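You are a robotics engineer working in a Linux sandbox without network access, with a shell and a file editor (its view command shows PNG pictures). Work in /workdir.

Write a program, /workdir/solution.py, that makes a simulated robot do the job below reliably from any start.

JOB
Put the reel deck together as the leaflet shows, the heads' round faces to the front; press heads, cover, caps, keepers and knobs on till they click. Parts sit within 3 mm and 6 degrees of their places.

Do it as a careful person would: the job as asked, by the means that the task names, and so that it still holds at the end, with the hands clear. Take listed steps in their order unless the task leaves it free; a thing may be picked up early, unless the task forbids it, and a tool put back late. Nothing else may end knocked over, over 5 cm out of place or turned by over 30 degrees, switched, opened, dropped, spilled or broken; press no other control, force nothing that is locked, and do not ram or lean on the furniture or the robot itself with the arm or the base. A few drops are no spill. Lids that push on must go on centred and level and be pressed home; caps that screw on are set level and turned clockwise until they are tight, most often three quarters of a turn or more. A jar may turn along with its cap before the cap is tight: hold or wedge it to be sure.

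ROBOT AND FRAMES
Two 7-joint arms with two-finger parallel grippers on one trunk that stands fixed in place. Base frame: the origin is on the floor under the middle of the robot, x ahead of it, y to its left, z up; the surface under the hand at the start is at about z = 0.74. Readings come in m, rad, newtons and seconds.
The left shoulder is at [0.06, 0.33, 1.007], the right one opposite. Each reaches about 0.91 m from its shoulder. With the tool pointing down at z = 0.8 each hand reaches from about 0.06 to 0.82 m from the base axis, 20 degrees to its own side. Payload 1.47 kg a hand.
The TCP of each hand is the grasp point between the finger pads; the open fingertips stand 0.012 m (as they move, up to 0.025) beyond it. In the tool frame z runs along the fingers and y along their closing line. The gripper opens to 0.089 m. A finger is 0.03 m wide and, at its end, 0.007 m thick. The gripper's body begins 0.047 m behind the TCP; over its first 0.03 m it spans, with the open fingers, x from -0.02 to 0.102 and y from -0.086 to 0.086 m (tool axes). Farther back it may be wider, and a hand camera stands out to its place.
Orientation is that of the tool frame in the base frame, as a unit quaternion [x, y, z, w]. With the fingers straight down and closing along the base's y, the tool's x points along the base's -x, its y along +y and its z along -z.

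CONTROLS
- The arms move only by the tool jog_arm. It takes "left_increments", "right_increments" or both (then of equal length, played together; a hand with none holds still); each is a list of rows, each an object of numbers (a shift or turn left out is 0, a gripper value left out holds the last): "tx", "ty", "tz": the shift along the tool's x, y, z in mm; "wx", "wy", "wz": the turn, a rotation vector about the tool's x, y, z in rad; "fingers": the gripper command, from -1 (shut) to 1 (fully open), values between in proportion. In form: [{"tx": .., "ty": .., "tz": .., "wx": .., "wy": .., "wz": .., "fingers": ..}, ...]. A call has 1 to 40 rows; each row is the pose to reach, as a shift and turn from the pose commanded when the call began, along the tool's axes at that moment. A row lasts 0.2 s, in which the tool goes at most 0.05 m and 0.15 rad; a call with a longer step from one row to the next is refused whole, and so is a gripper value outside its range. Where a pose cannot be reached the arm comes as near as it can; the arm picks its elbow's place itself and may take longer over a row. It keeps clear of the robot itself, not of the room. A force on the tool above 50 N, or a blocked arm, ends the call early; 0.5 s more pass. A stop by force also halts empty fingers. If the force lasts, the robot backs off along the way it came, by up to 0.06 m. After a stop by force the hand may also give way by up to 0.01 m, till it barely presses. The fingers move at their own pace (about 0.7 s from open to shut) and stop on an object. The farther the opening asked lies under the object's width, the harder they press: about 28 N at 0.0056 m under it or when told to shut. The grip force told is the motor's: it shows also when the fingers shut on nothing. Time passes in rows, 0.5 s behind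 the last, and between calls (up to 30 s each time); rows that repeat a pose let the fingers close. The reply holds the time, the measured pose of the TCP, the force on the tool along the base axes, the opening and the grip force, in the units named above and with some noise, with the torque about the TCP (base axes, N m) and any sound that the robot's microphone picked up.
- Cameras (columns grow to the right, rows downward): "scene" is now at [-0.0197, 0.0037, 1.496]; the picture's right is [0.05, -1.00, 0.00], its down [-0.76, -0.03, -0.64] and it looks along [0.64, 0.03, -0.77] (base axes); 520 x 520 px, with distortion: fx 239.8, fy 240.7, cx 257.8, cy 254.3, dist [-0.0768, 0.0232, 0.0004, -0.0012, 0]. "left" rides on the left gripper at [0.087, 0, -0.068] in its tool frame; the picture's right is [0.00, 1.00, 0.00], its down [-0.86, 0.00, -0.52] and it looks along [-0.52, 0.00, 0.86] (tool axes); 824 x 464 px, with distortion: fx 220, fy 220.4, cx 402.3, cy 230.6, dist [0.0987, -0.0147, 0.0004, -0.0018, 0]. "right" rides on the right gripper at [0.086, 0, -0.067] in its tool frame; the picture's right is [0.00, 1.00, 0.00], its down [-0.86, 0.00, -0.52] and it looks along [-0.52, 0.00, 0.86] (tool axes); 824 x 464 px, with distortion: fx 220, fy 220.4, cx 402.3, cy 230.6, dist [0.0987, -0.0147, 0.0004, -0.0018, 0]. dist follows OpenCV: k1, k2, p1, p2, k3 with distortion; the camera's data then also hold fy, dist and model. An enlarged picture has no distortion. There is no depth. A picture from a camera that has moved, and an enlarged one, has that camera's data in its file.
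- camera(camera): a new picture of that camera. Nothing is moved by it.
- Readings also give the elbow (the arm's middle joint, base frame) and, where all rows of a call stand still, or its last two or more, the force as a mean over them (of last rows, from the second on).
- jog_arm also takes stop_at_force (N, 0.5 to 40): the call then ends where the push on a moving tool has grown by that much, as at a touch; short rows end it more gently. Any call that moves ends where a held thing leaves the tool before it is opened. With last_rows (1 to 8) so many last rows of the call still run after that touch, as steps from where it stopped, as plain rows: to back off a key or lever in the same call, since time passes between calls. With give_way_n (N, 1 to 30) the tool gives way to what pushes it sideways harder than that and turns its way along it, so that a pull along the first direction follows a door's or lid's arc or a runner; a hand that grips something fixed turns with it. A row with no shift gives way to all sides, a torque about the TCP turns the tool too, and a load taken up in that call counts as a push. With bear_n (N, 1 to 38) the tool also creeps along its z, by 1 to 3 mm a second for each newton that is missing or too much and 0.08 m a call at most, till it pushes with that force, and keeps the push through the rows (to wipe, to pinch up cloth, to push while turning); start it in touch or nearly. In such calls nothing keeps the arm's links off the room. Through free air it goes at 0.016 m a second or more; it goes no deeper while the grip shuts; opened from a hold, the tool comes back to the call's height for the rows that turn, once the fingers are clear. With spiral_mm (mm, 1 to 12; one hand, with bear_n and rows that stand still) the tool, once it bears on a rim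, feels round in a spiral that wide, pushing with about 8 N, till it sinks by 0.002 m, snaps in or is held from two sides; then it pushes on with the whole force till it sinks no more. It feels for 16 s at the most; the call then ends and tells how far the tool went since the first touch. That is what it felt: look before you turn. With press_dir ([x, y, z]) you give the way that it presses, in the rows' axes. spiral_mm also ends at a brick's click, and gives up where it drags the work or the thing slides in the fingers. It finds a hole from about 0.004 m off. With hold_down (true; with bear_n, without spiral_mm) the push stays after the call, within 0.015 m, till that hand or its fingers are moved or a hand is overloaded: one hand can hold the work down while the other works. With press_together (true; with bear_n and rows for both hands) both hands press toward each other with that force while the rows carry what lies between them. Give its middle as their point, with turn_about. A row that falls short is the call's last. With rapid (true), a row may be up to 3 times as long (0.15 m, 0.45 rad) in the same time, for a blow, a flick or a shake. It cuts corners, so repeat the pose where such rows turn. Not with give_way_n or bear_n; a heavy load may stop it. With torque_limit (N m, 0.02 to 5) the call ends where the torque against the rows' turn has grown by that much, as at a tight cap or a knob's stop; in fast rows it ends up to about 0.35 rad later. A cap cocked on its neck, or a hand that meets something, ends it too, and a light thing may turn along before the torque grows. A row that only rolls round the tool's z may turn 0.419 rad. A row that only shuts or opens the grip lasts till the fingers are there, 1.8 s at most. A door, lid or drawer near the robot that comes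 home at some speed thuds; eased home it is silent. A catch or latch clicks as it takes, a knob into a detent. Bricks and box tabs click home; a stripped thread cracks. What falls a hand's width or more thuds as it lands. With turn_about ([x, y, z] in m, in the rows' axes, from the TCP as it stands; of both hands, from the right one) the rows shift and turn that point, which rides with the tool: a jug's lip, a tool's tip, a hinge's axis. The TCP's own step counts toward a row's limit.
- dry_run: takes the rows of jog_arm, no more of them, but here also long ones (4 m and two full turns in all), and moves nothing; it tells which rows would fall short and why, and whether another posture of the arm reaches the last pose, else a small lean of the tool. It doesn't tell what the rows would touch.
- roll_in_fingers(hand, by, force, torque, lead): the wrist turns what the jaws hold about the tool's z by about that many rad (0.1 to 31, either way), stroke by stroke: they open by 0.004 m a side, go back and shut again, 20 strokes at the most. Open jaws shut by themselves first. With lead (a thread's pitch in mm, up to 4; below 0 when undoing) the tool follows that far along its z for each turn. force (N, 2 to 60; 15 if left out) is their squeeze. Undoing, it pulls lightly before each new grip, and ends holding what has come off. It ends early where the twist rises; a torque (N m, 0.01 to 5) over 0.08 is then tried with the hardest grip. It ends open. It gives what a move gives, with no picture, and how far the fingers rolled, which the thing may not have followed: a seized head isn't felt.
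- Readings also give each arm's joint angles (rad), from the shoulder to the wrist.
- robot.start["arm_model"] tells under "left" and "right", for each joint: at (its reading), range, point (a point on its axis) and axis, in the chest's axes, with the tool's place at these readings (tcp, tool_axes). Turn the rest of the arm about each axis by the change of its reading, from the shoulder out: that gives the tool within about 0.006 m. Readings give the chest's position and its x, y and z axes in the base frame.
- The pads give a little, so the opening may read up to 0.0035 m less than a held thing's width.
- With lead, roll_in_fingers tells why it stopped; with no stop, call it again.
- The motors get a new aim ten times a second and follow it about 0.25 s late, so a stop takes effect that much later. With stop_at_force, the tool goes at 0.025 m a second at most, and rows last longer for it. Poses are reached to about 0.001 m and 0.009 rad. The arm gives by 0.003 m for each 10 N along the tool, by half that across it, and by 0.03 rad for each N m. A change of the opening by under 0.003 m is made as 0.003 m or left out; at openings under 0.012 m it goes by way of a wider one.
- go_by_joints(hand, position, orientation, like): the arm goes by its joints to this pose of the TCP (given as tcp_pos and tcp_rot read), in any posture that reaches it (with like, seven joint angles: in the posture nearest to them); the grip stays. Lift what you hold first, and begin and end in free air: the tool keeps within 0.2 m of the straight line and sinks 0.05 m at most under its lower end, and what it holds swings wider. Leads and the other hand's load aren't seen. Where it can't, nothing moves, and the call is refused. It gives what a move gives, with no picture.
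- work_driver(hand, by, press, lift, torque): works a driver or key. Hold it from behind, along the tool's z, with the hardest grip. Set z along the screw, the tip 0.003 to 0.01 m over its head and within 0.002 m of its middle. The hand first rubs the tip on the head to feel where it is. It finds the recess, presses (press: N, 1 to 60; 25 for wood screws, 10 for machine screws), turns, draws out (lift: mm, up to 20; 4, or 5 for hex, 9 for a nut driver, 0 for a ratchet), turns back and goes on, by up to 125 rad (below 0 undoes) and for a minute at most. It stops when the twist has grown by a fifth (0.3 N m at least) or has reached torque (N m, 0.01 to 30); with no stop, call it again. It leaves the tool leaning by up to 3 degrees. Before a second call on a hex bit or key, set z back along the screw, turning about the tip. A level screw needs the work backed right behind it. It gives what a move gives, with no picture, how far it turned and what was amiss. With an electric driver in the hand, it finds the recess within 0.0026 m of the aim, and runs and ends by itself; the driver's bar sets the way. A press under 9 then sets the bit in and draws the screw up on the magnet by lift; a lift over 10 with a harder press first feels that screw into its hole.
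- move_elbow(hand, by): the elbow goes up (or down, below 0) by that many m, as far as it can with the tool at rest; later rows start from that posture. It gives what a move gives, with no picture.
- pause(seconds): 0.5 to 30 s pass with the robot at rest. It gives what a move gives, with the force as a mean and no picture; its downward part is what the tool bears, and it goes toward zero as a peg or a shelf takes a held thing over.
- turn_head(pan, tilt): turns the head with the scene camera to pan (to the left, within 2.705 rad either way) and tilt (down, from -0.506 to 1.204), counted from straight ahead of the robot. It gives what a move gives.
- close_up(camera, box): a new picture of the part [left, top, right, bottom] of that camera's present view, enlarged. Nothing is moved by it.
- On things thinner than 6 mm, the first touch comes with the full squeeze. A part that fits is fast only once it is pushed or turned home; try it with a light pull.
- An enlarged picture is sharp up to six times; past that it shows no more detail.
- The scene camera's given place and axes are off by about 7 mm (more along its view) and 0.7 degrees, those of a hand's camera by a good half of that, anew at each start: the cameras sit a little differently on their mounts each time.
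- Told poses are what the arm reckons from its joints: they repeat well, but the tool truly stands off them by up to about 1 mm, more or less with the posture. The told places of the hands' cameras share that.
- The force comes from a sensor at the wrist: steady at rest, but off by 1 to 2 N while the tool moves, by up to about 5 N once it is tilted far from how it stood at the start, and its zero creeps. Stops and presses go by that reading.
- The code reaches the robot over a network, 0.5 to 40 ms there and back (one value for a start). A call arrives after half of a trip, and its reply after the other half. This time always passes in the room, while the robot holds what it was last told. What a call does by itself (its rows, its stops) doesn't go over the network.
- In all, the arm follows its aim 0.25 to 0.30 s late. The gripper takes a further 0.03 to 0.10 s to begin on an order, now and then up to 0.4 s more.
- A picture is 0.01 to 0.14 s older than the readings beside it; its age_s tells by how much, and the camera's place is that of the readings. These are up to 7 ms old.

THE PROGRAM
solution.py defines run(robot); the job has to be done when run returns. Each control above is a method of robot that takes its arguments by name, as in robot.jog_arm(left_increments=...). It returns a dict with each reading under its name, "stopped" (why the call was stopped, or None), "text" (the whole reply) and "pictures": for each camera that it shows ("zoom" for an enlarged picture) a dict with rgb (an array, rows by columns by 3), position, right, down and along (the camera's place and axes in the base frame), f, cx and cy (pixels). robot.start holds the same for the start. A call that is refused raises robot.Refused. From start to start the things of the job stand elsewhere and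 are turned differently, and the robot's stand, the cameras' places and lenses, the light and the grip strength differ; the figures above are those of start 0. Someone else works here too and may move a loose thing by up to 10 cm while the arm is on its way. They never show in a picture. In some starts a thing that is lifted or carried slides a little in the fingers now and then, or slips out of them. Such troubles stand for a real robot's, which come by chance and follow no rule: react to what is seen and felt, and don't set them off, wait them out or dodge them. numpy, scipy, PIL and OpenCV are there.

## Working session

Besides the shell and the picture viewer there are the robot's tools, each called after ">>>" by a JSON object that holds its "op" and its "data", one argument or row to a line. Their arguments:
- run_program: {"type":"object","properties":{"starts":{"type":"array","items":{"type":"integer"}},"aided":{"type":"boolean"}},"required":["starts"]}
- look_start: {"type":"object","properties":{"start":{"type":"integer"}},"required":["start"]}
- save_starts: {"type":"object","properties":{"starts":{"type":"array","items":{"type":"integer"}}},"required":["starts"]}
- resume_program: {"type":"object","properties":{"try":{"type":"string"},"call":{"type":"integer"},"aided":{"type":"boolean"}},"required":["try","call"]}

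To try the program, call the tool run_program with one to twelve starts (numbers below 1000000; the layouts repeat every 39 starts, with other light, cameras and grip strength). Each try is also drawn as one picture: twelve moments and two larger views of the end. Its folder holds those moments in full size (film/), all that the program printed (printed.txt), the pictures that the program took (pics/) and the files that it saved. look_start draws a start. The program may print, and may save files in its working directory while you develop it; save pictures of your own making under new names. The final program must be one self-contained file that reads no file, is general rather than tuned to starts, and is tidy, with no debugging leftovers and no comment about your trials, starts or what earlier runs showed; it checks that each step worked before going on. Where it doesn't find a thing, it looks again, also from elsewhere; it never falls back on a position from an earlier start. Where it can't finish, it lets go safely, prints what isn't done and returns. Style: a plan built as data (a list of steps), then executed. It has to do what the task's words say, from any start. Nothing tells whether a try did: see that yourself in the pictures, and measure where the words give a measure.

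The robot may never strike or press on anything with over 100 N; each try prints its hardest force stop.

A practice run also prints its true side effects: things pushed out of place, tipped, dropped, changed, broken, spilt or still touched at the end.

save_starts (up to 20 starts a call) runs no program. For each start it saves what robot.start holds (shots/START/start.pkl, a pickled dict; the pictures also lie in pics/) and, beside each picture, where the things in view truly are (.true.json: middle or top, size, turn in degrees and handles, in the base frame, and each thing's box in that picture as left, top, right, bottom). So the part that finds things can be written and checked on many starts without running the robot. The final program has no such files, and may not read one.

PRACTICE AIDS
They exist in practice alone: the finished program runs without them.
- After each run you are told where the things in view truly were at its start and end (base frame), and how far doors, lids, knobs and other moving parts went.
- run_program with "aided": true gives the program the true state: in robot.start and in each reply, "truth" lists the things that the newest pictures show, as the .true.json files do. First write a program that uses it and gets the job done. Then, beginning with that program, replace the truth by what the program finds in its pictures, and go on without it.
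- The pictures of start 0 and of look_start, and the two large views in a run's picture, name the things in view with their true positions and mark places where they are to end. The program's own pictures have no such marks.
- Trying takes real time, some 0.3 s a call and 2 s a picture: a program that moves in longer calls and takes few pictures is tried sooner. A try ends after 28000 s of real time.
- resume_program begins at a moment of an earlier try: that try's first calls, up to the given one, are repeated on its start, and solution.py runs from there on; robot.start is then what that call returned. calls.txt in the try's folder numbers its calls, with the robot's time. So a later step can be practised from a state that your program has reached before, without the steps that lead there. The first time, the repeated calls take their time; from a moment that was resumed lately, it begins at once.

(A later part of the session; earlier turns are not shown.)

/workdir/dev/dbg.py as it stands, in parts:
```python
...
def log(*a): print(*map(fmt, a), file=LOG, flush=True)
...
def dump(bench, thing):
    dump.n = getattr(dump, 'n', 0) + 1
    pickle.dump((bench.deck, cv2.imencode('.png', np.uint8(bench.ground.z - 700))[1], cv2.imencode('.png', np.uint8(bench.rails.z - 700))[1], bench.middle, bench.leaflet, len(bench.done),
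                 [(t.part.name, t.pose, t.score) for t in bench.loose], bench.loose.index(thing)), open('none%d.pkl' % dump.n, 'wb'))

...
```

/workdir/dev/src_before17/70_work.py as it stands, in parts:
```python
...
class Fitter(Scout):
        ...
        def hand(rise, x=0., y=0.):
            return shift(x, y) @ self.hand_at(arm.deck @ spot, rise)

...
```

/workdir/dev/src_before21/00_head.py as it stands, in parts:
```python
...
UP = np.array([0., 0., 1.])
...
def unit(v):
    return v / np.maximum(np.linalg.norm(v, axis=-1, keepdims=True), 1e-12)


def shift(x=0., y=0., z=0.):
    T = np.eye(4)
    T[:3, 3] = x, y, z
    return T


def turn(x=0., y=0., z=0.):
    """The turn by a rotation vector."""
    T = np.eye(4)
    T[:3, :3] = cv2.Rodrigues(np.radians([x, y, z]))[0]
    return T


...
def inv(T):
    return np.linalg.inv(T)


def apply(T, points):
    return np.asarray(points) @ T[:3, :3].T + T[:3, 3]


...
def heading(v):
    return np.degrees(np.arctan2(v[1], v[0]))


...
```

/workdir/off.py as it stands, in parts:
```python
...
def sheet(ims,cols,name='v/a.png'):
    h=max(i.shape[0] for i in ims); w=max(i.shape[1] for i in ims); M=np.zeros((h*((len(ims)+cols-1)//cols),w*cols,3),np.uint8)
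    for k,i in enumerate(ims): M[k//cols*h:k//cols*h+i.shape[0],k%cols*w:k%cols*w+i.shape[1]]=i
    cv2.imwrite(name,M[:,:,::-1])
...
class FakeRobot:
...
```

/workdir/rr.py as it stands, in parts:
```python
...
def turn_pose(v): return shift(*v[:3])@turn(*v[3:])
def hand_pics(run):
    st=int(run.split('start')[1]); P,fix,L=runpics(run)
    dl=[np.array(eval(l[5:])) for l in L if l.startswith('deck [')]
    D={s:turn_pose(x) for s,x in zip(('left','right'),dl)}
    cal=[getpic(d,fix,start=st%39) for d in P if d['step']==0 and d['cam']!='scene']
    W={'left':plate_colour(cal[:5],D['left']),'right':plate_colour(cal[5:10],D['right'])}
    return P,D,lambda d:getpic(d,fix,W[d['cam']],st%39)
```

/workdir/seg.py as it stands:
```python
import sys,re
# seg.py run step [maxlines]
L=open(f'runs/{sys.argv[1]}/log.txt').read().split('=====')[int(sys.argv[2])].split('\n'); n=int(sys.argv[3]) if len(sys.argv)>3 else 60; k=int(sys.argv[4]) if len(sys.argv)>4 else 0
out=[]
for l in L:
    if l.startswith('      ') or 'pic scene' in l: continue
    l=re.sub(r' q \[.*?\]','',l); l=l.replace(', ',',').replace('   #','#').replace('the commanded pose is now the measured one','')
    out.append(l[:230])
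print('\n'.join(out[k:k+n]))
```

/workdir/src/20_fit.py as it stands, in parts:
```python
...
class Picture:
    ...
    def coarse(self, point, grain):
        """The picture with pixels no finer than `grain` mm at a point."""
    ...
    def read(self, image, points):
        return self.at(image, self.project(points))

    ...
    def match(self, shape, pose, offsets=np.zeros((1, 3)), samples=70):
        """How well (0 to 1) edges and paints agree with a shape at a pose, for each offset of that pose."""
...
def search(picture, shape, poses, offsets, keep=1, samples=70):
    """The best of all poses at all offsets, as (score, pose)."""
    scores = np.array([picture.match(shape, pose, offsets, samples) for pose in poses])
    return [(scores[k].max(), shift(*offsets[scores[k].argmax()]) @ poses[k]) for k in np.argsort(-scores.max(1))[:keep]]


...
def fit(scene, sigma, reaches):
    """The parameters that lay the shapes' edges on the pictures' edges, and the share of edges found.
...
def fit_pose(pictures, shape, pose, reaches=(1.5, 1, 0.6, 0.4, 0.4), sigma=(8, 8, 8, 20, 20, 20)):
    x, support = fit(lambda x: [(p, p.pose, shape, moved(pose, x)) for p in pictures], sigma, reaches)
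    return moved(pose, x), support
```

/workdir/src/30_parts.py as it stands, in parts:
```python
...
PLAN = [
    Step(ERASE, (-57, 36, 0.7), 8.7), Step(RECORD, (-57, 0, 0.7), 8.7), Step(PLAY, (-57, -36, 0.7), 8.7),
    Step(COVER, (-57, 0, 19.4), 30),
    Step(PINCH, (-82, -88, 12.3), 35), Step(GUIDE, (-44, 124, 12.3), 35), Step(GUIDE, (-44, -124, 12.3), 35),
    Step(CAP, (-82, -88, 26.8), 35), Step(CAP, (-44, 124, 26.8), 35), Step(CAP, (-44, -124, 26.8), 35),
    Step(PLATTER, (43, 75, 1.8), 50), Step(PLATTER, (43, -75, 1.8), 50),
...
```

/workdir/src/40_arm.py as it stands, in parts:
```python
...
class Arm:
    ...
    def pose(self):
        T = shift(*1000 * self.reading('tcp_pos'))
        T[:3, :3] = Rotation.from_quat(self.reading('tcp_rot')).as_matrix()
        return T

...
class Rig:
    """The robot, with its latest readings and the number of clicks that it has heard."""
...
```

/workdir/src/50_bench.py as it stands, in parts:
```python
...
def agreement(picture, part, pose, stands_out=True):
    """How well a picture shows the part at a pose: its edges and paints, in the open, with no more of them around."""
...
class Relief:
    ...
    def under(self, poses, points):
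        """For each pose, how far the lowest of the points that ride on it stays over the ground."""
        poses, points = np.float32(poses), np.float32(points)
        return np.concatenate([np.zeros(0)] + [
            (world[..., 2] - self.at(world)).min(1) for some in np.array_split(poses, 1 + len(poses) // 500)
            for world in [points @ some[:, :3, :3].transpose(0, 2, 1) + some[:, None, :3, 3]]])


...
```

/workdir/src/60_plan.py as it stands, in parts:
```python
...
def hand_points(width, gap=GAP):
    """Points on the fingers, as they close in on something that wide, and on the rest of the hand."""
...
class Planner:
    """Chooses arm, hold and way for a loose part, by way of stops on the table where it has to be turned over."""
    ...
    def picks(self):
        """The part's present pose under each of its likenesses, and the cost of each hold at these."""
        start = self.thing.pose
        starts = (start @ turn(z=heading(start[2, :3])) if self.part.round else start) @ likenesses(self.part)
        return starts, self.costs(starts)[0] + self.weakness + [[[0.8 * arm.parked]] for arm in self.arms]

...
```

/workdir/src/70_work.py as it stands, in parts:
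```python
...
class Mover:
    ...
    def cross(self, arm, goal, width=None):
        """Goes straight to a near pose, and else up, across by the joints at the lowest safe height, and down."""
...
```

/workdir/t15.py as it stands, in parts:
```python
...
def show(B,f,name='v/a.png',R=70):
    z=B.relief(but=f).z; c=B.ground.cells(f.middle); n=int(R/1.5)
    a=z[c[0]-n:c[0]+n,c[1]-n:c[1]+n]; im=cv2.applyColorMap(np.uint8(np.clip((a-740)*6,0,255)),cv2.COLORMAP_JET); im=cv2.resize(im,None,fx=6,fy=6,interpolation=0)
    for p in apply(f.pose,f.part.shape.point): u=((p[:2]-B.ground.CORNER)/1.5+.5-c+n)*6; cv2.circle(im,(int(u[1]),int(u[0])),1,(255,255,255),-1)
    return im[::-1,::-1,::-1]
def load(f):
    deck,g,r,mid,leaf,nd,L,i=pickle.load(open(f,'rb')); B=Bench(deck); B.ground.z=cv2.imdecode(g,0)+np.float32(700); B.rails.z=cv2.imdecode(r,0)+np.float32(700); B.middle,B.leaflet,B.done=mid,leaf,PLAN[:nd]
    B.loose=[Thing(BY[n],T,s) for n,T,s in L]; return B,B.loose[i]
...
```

View /workdir/v/a.png

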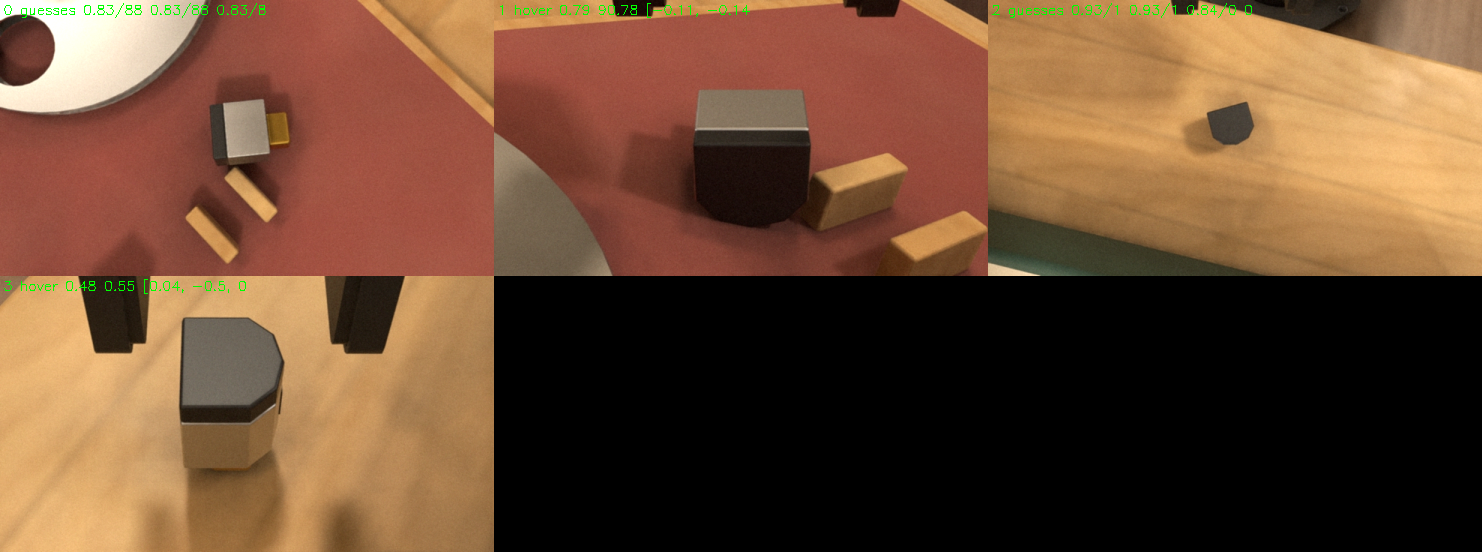

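```bash
cd /workdir && cat > t35.py <<'E'
import re,glob,numpy as np
n=0
for f in sorted(glob.glob('runs/0*/log.txt')):
    if int(f.split('/')[1][:3])<17: continue
    L=open(f).read().split('\n'); part=''; plan=''
    for i,l in enumerate(L):
        if l.startswith('====='): part=' '.join(l.split()[1:3])
        if l.startswith('plan'): plan=re.findall(r'y\S+ t-?\d+',l)
        if l.startswith('load'):
            n+=1
            m=re.search(r'TRUE(\[.*?\])',L[i+1]); tr=np.array(eval(m[1])) if m else None
            foot=[x for x in L[i:i+14] if x.startswith(('foot','spiralled'))][:2]
            if 'SLID' in l or (tr is not None and 2.5<np.abs(tr).max()<30):
                print(f.split('/')[1],part,plan,l[5:].replace(', ',','),tr,*foot)
print(n)
E
python t35.py | cut -c1-290
```

```text
017_start2 record head ['y91 t0', 'y89 t0'] 0.23[-0.5,0.4,-0.0]0 0.10[-0.4,0.1,-0.2]0 0.19[-0.5,0.1,5.5]-24 0.32[4.0,0.2,2.1]-17 0.34[6.9,0.1,0.5]-11 SLID  None foot [0.29, 1.17, 14.27]
017_start4 head cover ['y97 t-2', 'y-95 t0'] 0.70[-0.2,-0.3,0.0]0 0.57[-0.2,-0.2,0.3]0 0.73[-0.7,0.7,5.6]1 0.69[-1.8,0.3,7.2]3 0.58[-1.5,-0.2,2.1]-5 SLID  None foot [0.3, -0.04, 11.41] spiralled [-1.8, -0.64, -0.29]
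017_start4 full reel ['y14 t0', 'y-20 t0'] 0.57[0.0,-0.3,0.0]0 0.65[-1.0,0.9,2.5]0 0.65[-1.1,0.9,2.6]0 0.61[-1.2,0.8,2.8]-2 0.36[2.2,0.0,0.4]-24 SLID TRUE[-0.1,-0.2,0.5] t0 None foot [-0.41, -0.33, 35.06] spiralled [-1.21, -0.53, 0.16]
018_start13 head cover ['y134 t-7', 'y-90 t0'] 0.60[0.4,0.6,0.0]0 0.60[-0.4,1.0,-4.4]6 0.56[0.0,0.1,-6.4]12 0.49[-0.1,2.1,0.1]0 SLID None
018_start2 guide roller ['y-101 t20', 'y-45 t19'] 0.22[-0.3,-0.3,0.0]0 0.33[-0.4,-0.1,-12.5]0 0.32[0.0,0.1,-12.8]6 0.28[-0.0,0.2,-7.5]-5 SLID [ 1.  -1.7 12.9] foot [-0.1, -0.14, -0.94]
018_start2 roller cap ['y30 t-20', 'y89 t-19'] 0.62[0.4,-1.1,0.0]0 0.62[0.2,-0.0,1.3]0 0.53[0.1,0.1,0.5]6 0.53[0.2,0.0,1.0]-5 SLID [ 0.3 -1.  -0.4] foot [0.66, -0.13, 2.18]
018_start23 play head ['y-90 t0', 'y100 t0'] 0.41[-0.2,-0.1,0.0]0 0.59[0.2,-0.9,-4.4]0 0.48[0.1,0.0,-4.9]5 0.38[-0.1,1.1,-2.5]-6 SLID None foot [0.32, 0.31, 5.41]
018_start23 head cover ['y81 t3', 'y100 t0'] 0.67[0.3,0.5,-0.0]0 0.74[-0.1,0.3,-4.1]0 0.56[0.0,-0.2,-3.5]-6 0.55[0.1,-0.0,-8.1]6 SLID None foot [0.28, 0.71, 9.32] spiralled [0.78, 0.81, -0.08]
018_start23 guide roller ['y45 t9', 'y10 t10'] 0.29[1.2,0.6,-0.0]0 0.32[0.1,-0.1,-12.1]-5 0.31[0.1,-0.3,-9.5]-18 0.30[0.1,-0.1,-10.0]-12 SLID [ 3.2  1.  12.3] foot [0.71, 0.09, 0.48]
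018_start23 black knob ['y50 t29', 'y-19 t30'] 0.53[0.4,-0.3,0.0]0 0.54[0.3,0.3,-5.1]0 0.50[0.2,-0.0,-1.5]-6 0.49[0.1,-0.1,-4.3]6 SLID [ 2.8 -0.4  5.4] foot [-0.2, 0.32, -0.91]
019_start15 play head ['y-92 t0', 'y-93 t0'] 0.40[0.3,-0.6,-0.0]0 0.64[-0.0,0.1,-3.1]1 0.44[0.1,1.9,-6.8]5 0.42[0.1,2.0,-4.4]-5 SLID None foot [1.03, -0.12, 5.31]
019_start15 head cover ['y85 t0', 'y-93 t0'] 0.71[-0.5,-0.2,0.0]0 0.81[0.0,-1.2,-3.2]0 0.78[-0.0,-0.9,-2.8]0 0.70[0.1,-1.0,-3.0]-3 SLID None foot [-0.12, 0.76, 11.35] spiralled [1.48, -2.24, -0.05]
019_start20 erase head ['y29 t0', 'y92 t0'] 0.75[1.2,-1.1,-0.0]0 0.61[0.0,-1.0,0.3]0 0.50[-0.0,-0.0,-0.7]5 0.39[-0.1,0.1,-0.7]-6  [-0.6 -2.7 -1.3] foot [0.48, -0.2, 7.57] spiralled [1.08, -0.2, 0.97]
021_start48 head cover ['y89 t0', 'y-90 t0'] 0.70[0.1,-0.1,-0.0]0 0.75[0.3,-0.3,-3.6]-1 0.70[0.2,-0.1,-4.7]-3 0.69[-0.2,-0.8,-6.0]-1 SLID None foot [0.85, -0.35, 1.71]
021_start48 reel platter ['y95 t0', 'y164 t0'] 0.47[-1.5,-0.1,-0.0]0 0.63[-0.5,-0.2,-5.5]0 0.52[-0.1,0.1,-7.1]5 0.54[1.9,-0.6,-8.0]-4 SLID [0.2 0.5 0.6] foot [0.16, -0.17, -0.56]
021_start62 erase head ['y29 t0', 'y-79 t0'] 0.44[0.5,-0.5,-0.0]0 0.58[0.2,0.0,-5.1]0 0.48[-0.1,0.9,-8.1]5 0.40[0.1,-1.1,-8.1]11 SLID [ 1.9 -2.5  3.1] foot [0.95, 1.05, 4.37]
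022_start59 erase head ['y-59 t0', 'y92 t0'] 0.45[0.1,0.4,-0.0]0 0.50[-0.0,0.0,-2.3]0 0.47[-0.0,-0.0,-0.5]-5 0.42[0.2,-0.1,1.5]-11 SLID [ 0.7 -8.1 -9.2] foot [0.26, 0.5, 17.34] spiralled [-0.34, 3.3, 17.24]
022_start62 erase head ['y0 t0', 'y-79 t0'] 0.40[0.1,-0.5,-0.0]0 0.66[0.4,0.0,-2.5]0 0.47[0.4,-1.0,-3.4]5 0.46[-0.0,-0.1,-6.5]11 SLID [ 1.5 -1.4  1.6] foot [1.4, 0.47, 5.11]
230
```

```bash
cd /workdir && python dig.py runs/022_start62 runs/022_start40 | cut -c1-700; ls runs/022_start62 runs/022_start40 | head -50; grep -n "DROP" runs/022_start62/log.txt runs/022_start40/log.txt
```

```text
## runs/022_start62
 S
erase hea: Pr[t-29>t59]stop DROP5 S Pr[t-29>t59]stop Pr[t0>t0] L.40 SLID/.67 f5.1 <snap> ps-2.39
record he: Pr[t0>t0] DROP8 S pin0.00 ref C0.46 C0.48 !!no record head is to be seen!! S C C !!no record head is to be seen!! S C C !!no record head is to be seen!! S C C !!no record head is to be seen!! S C C !!no record head is to be seen!! S C C !!no record head is to be seen!! S C C !!no record head is to be seen!! S C C !!no record head is to be seen!! S C C !!no record head is to be seen!! S C C !!no record head is to be seen!! S C C !!no record head is to be seen!!
## runs/022_start40
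 S
erase hea: Pr[t0>t0] L.71/.77 f7.1 <snap> SP[0.9,0.2,0.6]
record he: Pr[t0>t0] DROP4 S pin0.00 Pr[t-2>t0]stop Pr[t56>t-29]stop Pr[t0>t0] L.57/.73 f7.6 <snap> SP[0.3,1.5,0.2]
play head: Pr[t0>t0] DROP11 S pin0.02 C0.54 !!there is no way to take the play head to its pla!! S !!there is no way to take the play head to its pla!! S !!there is no way to take the play head to its pla!! S !!there is no way to take the play head to its pla!! S !!there is no way to take the play head to its pla!! S !!there is no way to take the play head to its pla!! S !!there is no way to take the play head to its pla!! S !!there is no way to take the play head to its pla!! S !!there is no way to take the play head to its pla!! S !!there is no way to take the play head to its pla!! S !!there is no way to take the play head to its pla!!
runs/022_start40:
calls.txt
film
film.png
log.txt
none1.pkl
none10.pkl
none11.pkl
none2.pkl
none3.pkl
none4.pkl
none5.pkl
none6.pkl
none7.pkl
none8.pkl
none9.pkl
pics
printed.txt
solution.py

runs/022_start62:
calls.txt
film
film.png
log.txt
pics
printed.txt
solution.py
runs/022_start62/log.txt:93:DROP 5 [569.0, -418.8, 831.4]
runs/022_start62/log.txt:207:DROP 8 [612.2, -265.1, 849.4]
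runs/022_start40/log.txt:128:DROP 4 [534.8, -71.4, 849.5]
runs/022_start40/log.txt:281:DROP 11 [542.8, 2.0, 885.3]
```

```bash
cd /workdir && cat t15.py t32.py; ls runs/022_start62/film
```

```text
exec(open('off.py').read())
C=pickle.load(open('cal10.pkl','rb'))
def show(B,f,name='v/a.png',R=70):
    z=B.relief(but=f).z; c=B.ground.cells(f.middle); n=int(R/1.5)
    a=z[c[0]-n:c[0]+n,c[1]-n:c[1]+n]; im=cv2.applyColorMap(np.uint8(np.clip((a-740)*6,0,255)),cv2.COLORMAP_JET); im=cv2.resize(im,None,fx=6,fy=6,interpolation=0)
    for p in apply(f.pose,f.part.shape.point): u=((p[:2]-B.ground.CORNER)/1.5+.5-c+n)*6; cv2.circle(im,(int(u[1]),int(u[0])),1,(255,255,255),-1)
    return im[::-1,::-1,::-1]
def load(f):
    deck,g,r,mid,leaf,nd,L,i=pickle.load(open(f,'rb')); B=Bench(deck); B.ground.z=cv2.imdecode(g,0)+np.float32(700); B.rails.z=cv2.imdecode(r,0)+np.float32(700); B.middle,B.leaflet,B.done=mid,leaf,PLAN[:nd]
    B.loose=[Thing(BY[n],T,s) for n,T,s in L]; return B,B.loose[i]
if __name__=='__main__':
    B=bench(20,C[20]['left'][1]); f=[t for t in B.loose if t.part is ERASE][0]; print(f.pose); sheet([show(B,f)],1)
__name__='x'; exec(open('t15.py').read())
import time
def log(*a): pass
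def desc(T): return '(%d,%d,%.1f y%d t%d)' % (*T[:3, 3], heading(T[:, 0]), np.degrees(np.arcsin(T[2, 0])))
rig=Rig(FakeRobot(14)); ims=[]
def trial(B,f,step,name):
    t0=time.time(); P=Planner(B,rig.arms,f); m=0; e=f.part.shape.radius<25 and Planner(B,rig.arms,f,0,1.5,True).aside(); name+=' END'+desc(e.start@e.hold)+desc(e.end@e.hold) if e else ''; t1=time.time(); s=P.shove()
    print(name,f.middle.round(),'move' if m else 'NONE',s and (s.arm.side,desc(s.start),desc(s.end)),'%.1f %.1f'%(t1-t0,time.time()-t1))
    im=np.ascontiguousarray(show(B,f,R=150)[::-1,::-1]); c=B.ground.cells(f.middle)
    if s:
        for T,col in ((s.start,(0,0,0)),(s.end,(255,0,255))):
            for p in apply(T,hand_points(0,0)[0]):
                if p[2]<T[2,3]-10: u=((p[:2]-B.ground.CORNER)/1.5+.5-c+100)*6; cv2.circle(im,(int(u[1]),int(u[0])),4,col,-1)
    ims.append(cv2.resize(im[::-1,::-1],None,fx=.3,fy=.3,interpolation=cv2.INTER_AREA))
B,f=load('runs/021_start53/none5.pkl'); trial(B,f,PLAN[17],'knob')
done=B.done; B.loose=[]
for part,n,ax,pt in ((CAP,8,turn(),(640,221,740)),(CAP,8,turn(x=90),(640,221,740)),(GUIDE,6,turn(),(560,221,740)),(ERASE,0,turn(x=90),(600,221,740)),(PLATTER,10,turn(x=50),(600,221,740)),(CAP,8,turn(x=90),apply(B.deck,(-33,50,0))),(KEEPER,15,turn(x=90),apply(B.deck,(-32,0,0)))):
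    B.done=PLAN[:n]; f=Thing(part,set_on(part,ax,np.array(pt,float))); B.loose=[f]; trial(B,f,PLAN[n],part.name)
sheet(ims,4)
00_0s.png
01_51s.png
02_133s.png
03_214s.png
04_333s.png
05_472s.png
06_692s.png
07_976s.png
08_1351s.png
09_1588s.png
10_1870s.png
11_2138s.png
```

```bash
cd /workdir && python seg.py 022_start62 2 200 | grep -v "^#" | cut -c1-200 | head -20; echo; python seg.py 022_start40 3 300 | grep -v "^#" | cut -c1-220 | head -40; python -c "
import cv2,numpy as np
a=cv2.imread('runs/022_start62/film/11_2138s.png'); print(a.shape)
cv2.imwrite('v/b.png',a)"; python pp.py 022_start40 3 guesses,study 0.6 1,2,3,4,5,6
```

```text
 record head (-57,0,0.7) cpu 191
rss 478
guesses 0.85/1 0.84/1 0.70/1 0.69/1 0.65/1 0.64/1
study 0.85 0.93 [578.87,-326.47,764.82] [-0.65,-1.06,1.82] [0.0,0.85,0.0] 
plan right (578,-326,786 y-90 t0) -> (708,-88,831 y100 t0) hold [0.0,-0.0,35.49] lift 0.00 True
hover 0.66 1.78 [0.35,-0.41,0.65] [0.0,0.0,-0.28]
at grasp [-0.02,0.28,0.04]
carry 28 [817.0,817.0,817.0,817.0,842.0,850.0,850.0,850.0,850.0,850.0,850.0,856.0,880.0,880.0,880.0,880.0,880.0,878.0,878.0,878.0,878.0,878.0,878.0,878.0,878.0,878.0,878.0,878.0] 0.21
DROP 8 [612.2,-265.1,849.4]
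SETBACK dropped for practice
survey [652.13,-99.0,795.0,-0.0,0.0,-169.68] 
on pin 0.00 0.19 [-0.04,0.07,-0.02]
   REFUSED go_by_joints go_by_joints was refused: it found no way there; nothing moved
comb 0.46 t0 [ 627. -282.  754.] 0.40 t92 [733. -80. 803.]
guesses 0.53/1 0.53/1 0.49/15 0.47/31 0.47/0 0.47/0 0.45/45
study 0.55 53.18 [623.98,-273.91,752.1] [-3.17,8.23,-1.9] [0.02,0.55,0.0] 
guesses 0.57/87 0.57/90 0.54/79 0.54/88 0.53/90 0.51/78 0.50/85 0.49/91 0.47/77 0.46/77
study 0.47 86.53 [736.18,-83.17,800.58] [3.39,-3.62,-2.75] [0.38,0.47,0.37] 
comb 0.48 t2 [ 631. -282.  754.]
guesses 0.52/2 0.51/31 0.51/0 0.49/0 0.48/15 0.47/1 0.47/1 0.46/16 0.45/1 0.45/14

 play head (-57,-36,0.7) cpu 186
rss 423
guesses 0.92/1 0.90/1 0.78/0 0.76/1 0.73/0 0.72/0
study 0.91 1.78 [529.61,-186.13,764.73] [0.53,-0.06,1.73] [0.0,0.0,0.91] 
plan right (529,-186,786 y-89 t0) -> (547,77,831 y-95 t0) hold [0.0,-0.0,35.49] lift 0.00 True
hover 0.79 1.73 [0.57,0.01,0.24] [-0.0,0.0,-0.68]
at grasp [0.02,0.01,-0.36]
carry 15 [817.0,817.0,817.0,817.0,817.0,817.0,849.0,877.0,885.0,885.0,885.0,885.0,880.0,880.0,880.0] 0.00
DROP 11 [542.8,2.0,885.3]
SETBACK dropped for practice
survey [607.93,107.89,795.0,-0.0,0.0,-5.05] 
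on pin 0.02 0.44 [-0.18,0.21,4.97]
comb 0.54 t92 [530.   6. 803.]
guesses 0.79/89 0.75/86 0.74/87 0.74/83 0.68/91 0.63/92
study 0.68 88.22 [528.78,6.78,803.76] [-1.54,1.2,0.26] [0.56,0.55,0.68] 
guesses 0.81/88 0.75/87 0.75/87 0.74/86 0.65/88 0.63/91
study 0.68 88.21 [528.83,6.78,803.74] [0.06,-0.0,-0.24] [0.56,0.56,0.68] 
SETBACK there is no way to take the play head to its place
survey [607.93,107.89,795.0,-0.0,0.0,-5.05] 
guesses 0.76/87 0.75/84 0.75/92 0.73/91 0.69/92 0.69/91
study 0.67 88.35 [528.65,6.55,803.3] [2.27,-0.28,-2.07] [0.56,0.55,0.67] 
SETBACK there is no way to take the play head to its place
survey [607.93,107.89,795.0,-0.0,0.0,-5.05] 
guesses 0.80/90 0.75/88 0.75/84 0.75/92 0.69/92 0.68/91
study 0.69 88.15 [528.92,6.88,804.08] [2.5,-0.02,-1.27] [0.57,0.56,0.69] 
SETBACK there is no way to take the play head to its place
survey [607.93,107.89,795.0,-0.0,0.0,-5.05] 
guesses 0.79/89 0.75/88 0.74/86 0.73/84 0.72/91 0.69/92
study 0.69 88.21 [528.55,6.58,803.66] [1.99,-0.23,-1.64] [0.57,0.57,0.69] 
SETBACK there is no way to take the play head to its place
survey [607.93,107.89,795.0,-0.0,0.0,-5.05] 
guesses 0.79/89 0.75/88 0.75/92 0.74/83 0.71/91 0.67/91
study 0.69 88.26 [528.88,6.75,803.39] [2.35,-0.09,-2.0] [0.57,0.56,0.69] 
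SETBACK there is no way to take the play head to its place
survey [607.93,107.89,795.0,-0.0,0.0,-5.05] 
guesses 0.79/89 0.76/87 0.75/87 0.75/84 0.69/90 0.68/92
study 0.72 88.67 [528.31,6.38,803.11] [1.94,-0.44,-2.33] [0.6,0.59,0.72] 
SETBACK there is no way to take the play head to its place
survey [607.93,107.89,795.0,-0.0,0.0,-5.05] 
guesses 0.80/91 0.76/85 0.75/84 0.75/88 0.71/91 0.66/91
(400, 640, 3)
1 197_zoom.png; 2 266_zoom.png; 3 269_zoom.png; 4 272_zoom.png; 5 275_zoom.png; 6 292_zoom.png; 
```

View /workdir/v/a.png

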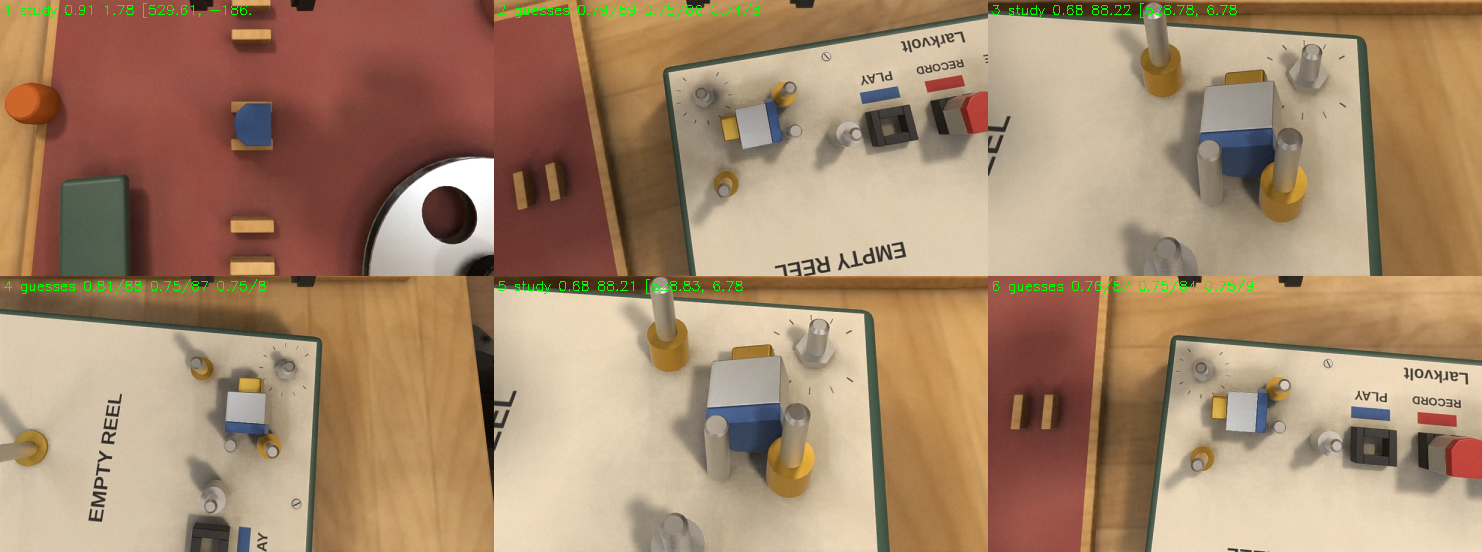

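View /workdir/runs/022_start62/film.png

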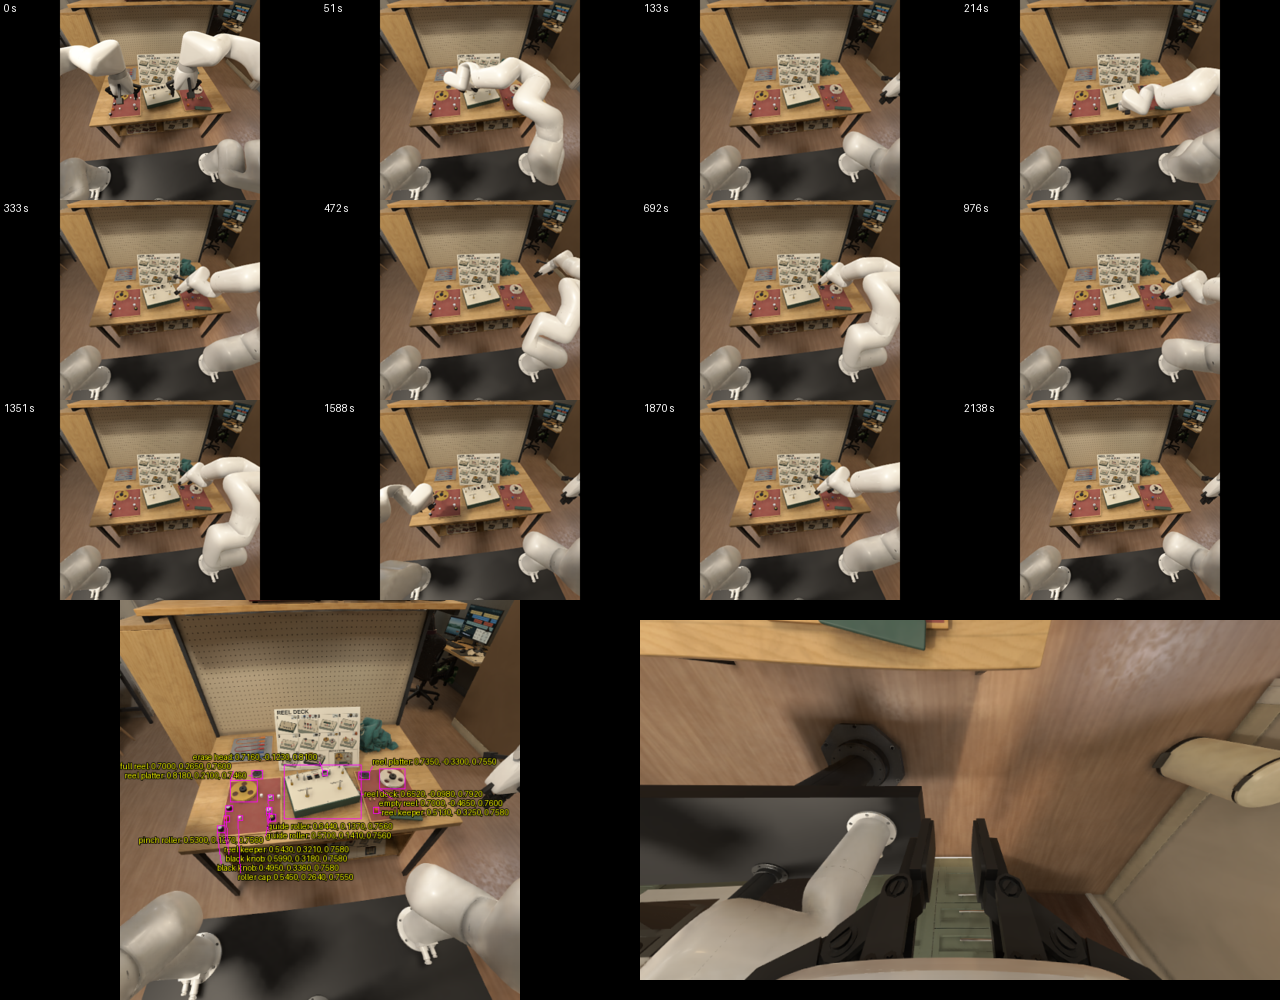

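```bash
cd /workdir && python pp.py 022_start62 2 guesses,study 0.6 2,3,6,7,8,9
```

```text
2 202_zoom.png; 3 205_zoom.png; 6 251_zoom.png; 7 254_zoom.png; 
```

View /workdir/v/a.png

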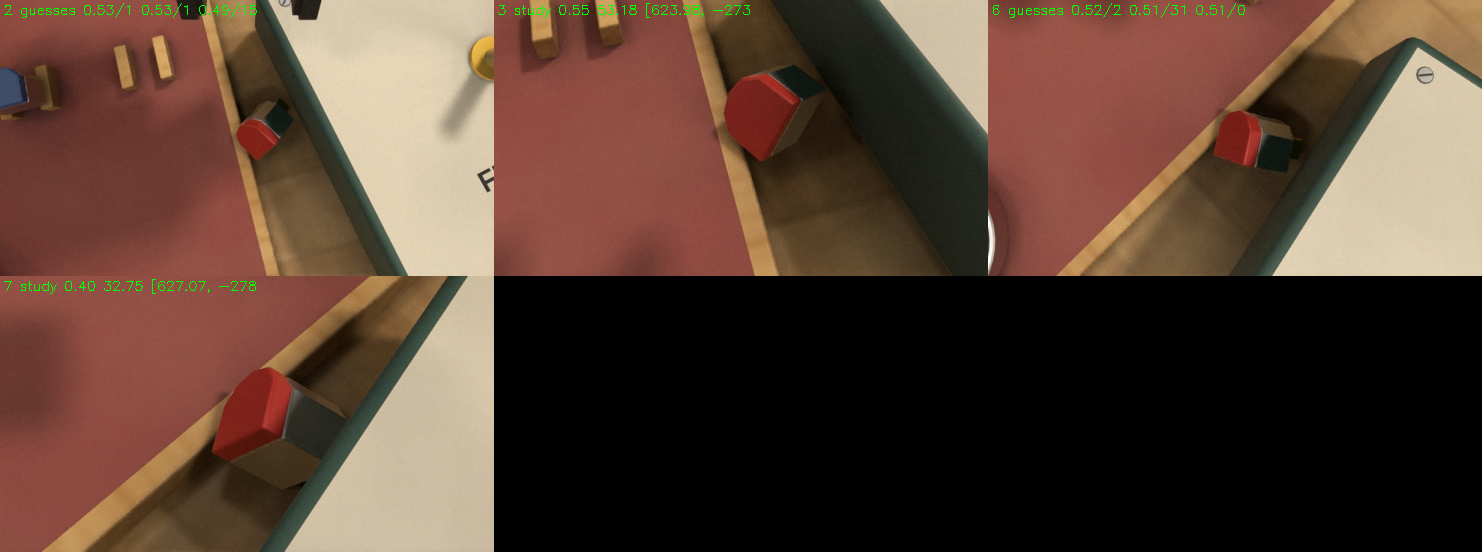

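```bash
cd /workdir && cat > t36.py <<'E'
__name__='x'; exec(open('t15.py').read())
import time
def log(*a): pass
def desc(T): return '(%d,%d,%.1f y%d t%d)' % (*T[:3, 3], heading(T[:, 0]), np.degrees(np.arcsin(T[2, 0])))
rig=Rig(FakeRobot(1)); ims=[]
B,f=load('runs/022_start40/none1.pkl'); print(apply(inv(B.deck),f.middle),(inv(B.deck)@f.pose)[:3,:3],f.on_bevel)
for gap in (3,1.5,.7):
    P=Planner(B,rig.arms,f,0,gap); st,pk=P.picks(); print(gap,np.isfinite(pk).sum())
    finger,body=hand_points(P.width,gap); hands=f.pose@P.holds; ok=(hands[:,2,2]<-.45)&(np.abs(hands[:,2,1])<.55); hands=hands[ok]
    for nm,r in (('tight',P.tight),('raw',P.relief)):
        u=r.under(hands,finger); k=np.argsort(-u)[:3]; print('  ',nm,u[k],[desc(h) for h in hands[k]],P.wide.under(hands[k],body))
sheet([show(B,f,R=50)],1)
E
python t36.py
```

```text
[ -69.88 -107.68    9.02] [[ 0.17  0.98 -0.06]
 [-0.02  0.06  1.  ]
 [ 0.99 -0.17  0.03]] False
3 0
   tight [-9.55 -9.55 -9.74] ['(534,3,835.8 y-97 t-31)', '(534,3,835.8 y82 t31)', '(534,6,837.4 y82 t31)'] [41.97 40.1  41.66]
   raw [-7.75 -7.75 -7.77] ['(534,6,837.4 y-97 t-31)', '(534,6,837.4 y82 t31)', '(534,18,836.7 y96 t-37)'] [43.53 41.66 -4.32]
1.5 0
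   tight [-7.66 -7.66 -8.76] ['(534,0,836.1 y80 t41)', '(534,0,836.1 y-99 t-41)', '(533,1,835.0 y-99 t-41)'] [43.11 45.47 44.37]
   raw [-3.   -3.   -3.48] ['(532,1,828.9 y-93 t-11)', '(532,1,828.9 y86 t11)', '(532,2,824.6 y-93 t-11)'] [38.06 37.33 33.71]
0.7 0
   tight [-7.53 -7.53 -8.63] ['(534,0,836.1 y80 t41)', '(534,0,836.1 y-99 t-41)', '(533,1,835.0 y80 t41)'] [43.14 45.51 42.04]
   raw [3.12 3.12 2.6 ] ['(534,9,836.6 y-88 t17)', '(534,9,836.6 y91 t-17)', '(533,8,832.4 y91 t-17)'] [45.89 37.43 33.21]
```

View /workdir/v/a.png

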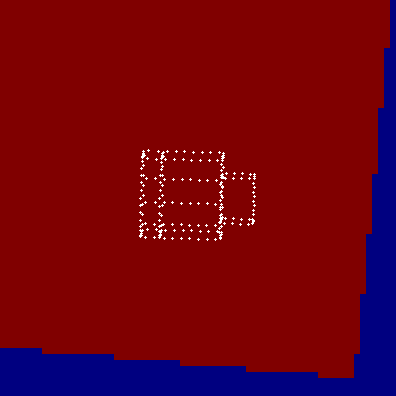

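```bash
cd /workdir && sed -n 60,200p off.py; cat > t37.py <<'E'
# all candidates of a wide in-hand search, for every recorded load picture
exec(open('rr.py').read())
def loads(run):
    P,D,get=hand_pics(run)
    for d in P:
        if d['next'].startswith('load'):
            q=get(d); h=d['after'][1]; part=PLAN[d['step']-1].part
            prior=q.hand@turn_pose(np.array(eval(re.search(r'\[.*?\]',h)[0])))
            c=[(float(a),np.array(eval(b))) for a,b in re.findall(r'([\d.-]+)(\[.*?\])',d['next'])]
            chosen=max(c,key=lambda x:x[0])[1]; m=re.search(r'TRUE(\[.*?\])',h)
            foot=[l for l in d['after'] if l.startswith(('foot','spiralled'))][:2]
            yield d,part,q,prior,chosen,(np.array(eval(m[1]))+chosen if m else None),foot
def cands(picture,part,pose):
    across, middle = picture.hand[:3, 1], apply(pose, UP * part.height / 2)
    down = unit(across[2] * across - UP)
    ways, reaches = np.array([down, np.cross(across, down), across]), (2, 1.5, 1, 0.6, 0.4, 0.4)
    def slid(x): return shift(*middle + x[:3] @ ways) @ turn(*x[3] * across) @ shift(*-middle) @ pose
    rough, guesses = picture.coarse(middle, 0.7), []
    for tipped in np.arange(-4, 5) * min(6, 150 / part.shape.radius):
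        slides = np.array(list(product(range(-3, 21), range(-14, 15), [0.], [tipped])))
        scores = rough.match(part.shape, slid(slides[0] * (0, 0, 0, 1)), slides[:, :3] @ ways) - np.abs(slides)@(0.002,0.004,0,0.003)
        for _ in range(3):
            k=scores.argmax(); guesses.append((scores[k], slides[k])); scores[np.abs(slides-slides[k]).max(1)<4]=-1
    T,s=fit_pose([picture], part.shape, pose, reaches, (2, 2, 0.15, 0.8, 0.8, 2)); out=[(np.r_[ways@(apply(T,UP*part.height/2)-middle),0],agreement(picture,part,T),s,T)]
    for _, guess in sorted(guesses, key=lambda guess: -guess[0])[:10]:
        change, s = fit(lambda x: [(picture, picture.pose, part.shape, slid(guess + x))], (2, 1.5, 0.7, 2), reaches)
        out.append((guess+change,agreement(picture,part,slid(guess+change)),s,slid(guess+change)))
    return ways,out
if __name__=='__main__':
    R=[]
    for run in sys.argv[2:]:
        for d,part,q,prior,chosen,tr,foot in loads(run):
            ways,out=cands(q,part,prior); R.append(dict(run=run,file=d['file'],step=d['step'],part=part.name,true=None if tr is None else ways@tr,chosen=ways@chosen,foot=foot,out=out))
    pickle.dump(R,open(sys.argv[1],'wb'))
E
A=$(ls runs | grep -E '^01[789]_'); B=$(ls runs | grep -E '^02[12]_'); export OMP_NUM_THREADS=1 OPENBLAS_NUM_THREADS=1; (time python t37.py hA.pkl $A) 2>&1 | tail -5 & (time python t37.py hB.pkl $B) 2>&1 | tail -5; wait
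```

```text
    return d,x[nd+6*ng:].reshape(-1,6)
STARTS=[1,2,4,5,9,12,13,15,17,20,22,23]
def data(s):
    D=pickle.load(open(f'/workdir/runs/010_start{s}/data.pkl','rb')); V=[]
    for v in D['views']:
        p=Picture(cv2.imdecode(v['png'],1),v['f'],v['centre'],v['told'].copy()); p.__dict__.update({k:v[k] for k in v if k not in('png','centre')})
        if v['hand'] is not None: p.own=[(fingers(v['width']),v['hand'])]; p.hidden_by=list(p.own)
        V.append(p)
    return V,D['things']
def caldata(s):
    V,th=data(s); C=pickle.load(open('/workdir/cal10.pkl','rb'))[s]
    for p in V:
        if p.side: p.pose=p.told@C[p.side][0]; p.white=np.float32(C[p.side][2])
        else: p.pose=p.told@C['scene']; p.white=np.float32(C['scene_white'])
    D=C['left'][1]; P=[V[0]]+V[3:7]; F=C['scene']
    x,sup=fit(lambda x:[(p,p.told@F@corr(x),DECK,D) for p in P],[5,5,8,1,1,1],[4,3,2,1.5,1,1])
    for p in V[:9]: p.pose=p.told@F@corr(x)
    return V,th,D
BY={k.name:k for k in KIT}
def bench(s,deck):
    B=Bench(deck); B.ground.z,B.rails.z,B.middle,B.leaflet,L=pickle.load(open(f'/workdir/v/bench{s}.pkl','rb'))
    B.loose=[Thing(BY[n],T,sc) for n,T,sc in L]; return B
class FakeRobot:
    def __init__(self,s): self.start=pickle.load(open(f'/workdir/shots/{s}/start.pkl','rb'))

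real	0m22.412s
user	0m20.335s
sys	0m0.631s

real	0m58.673s
user	0m54.641s
sys	0m1.033s
```

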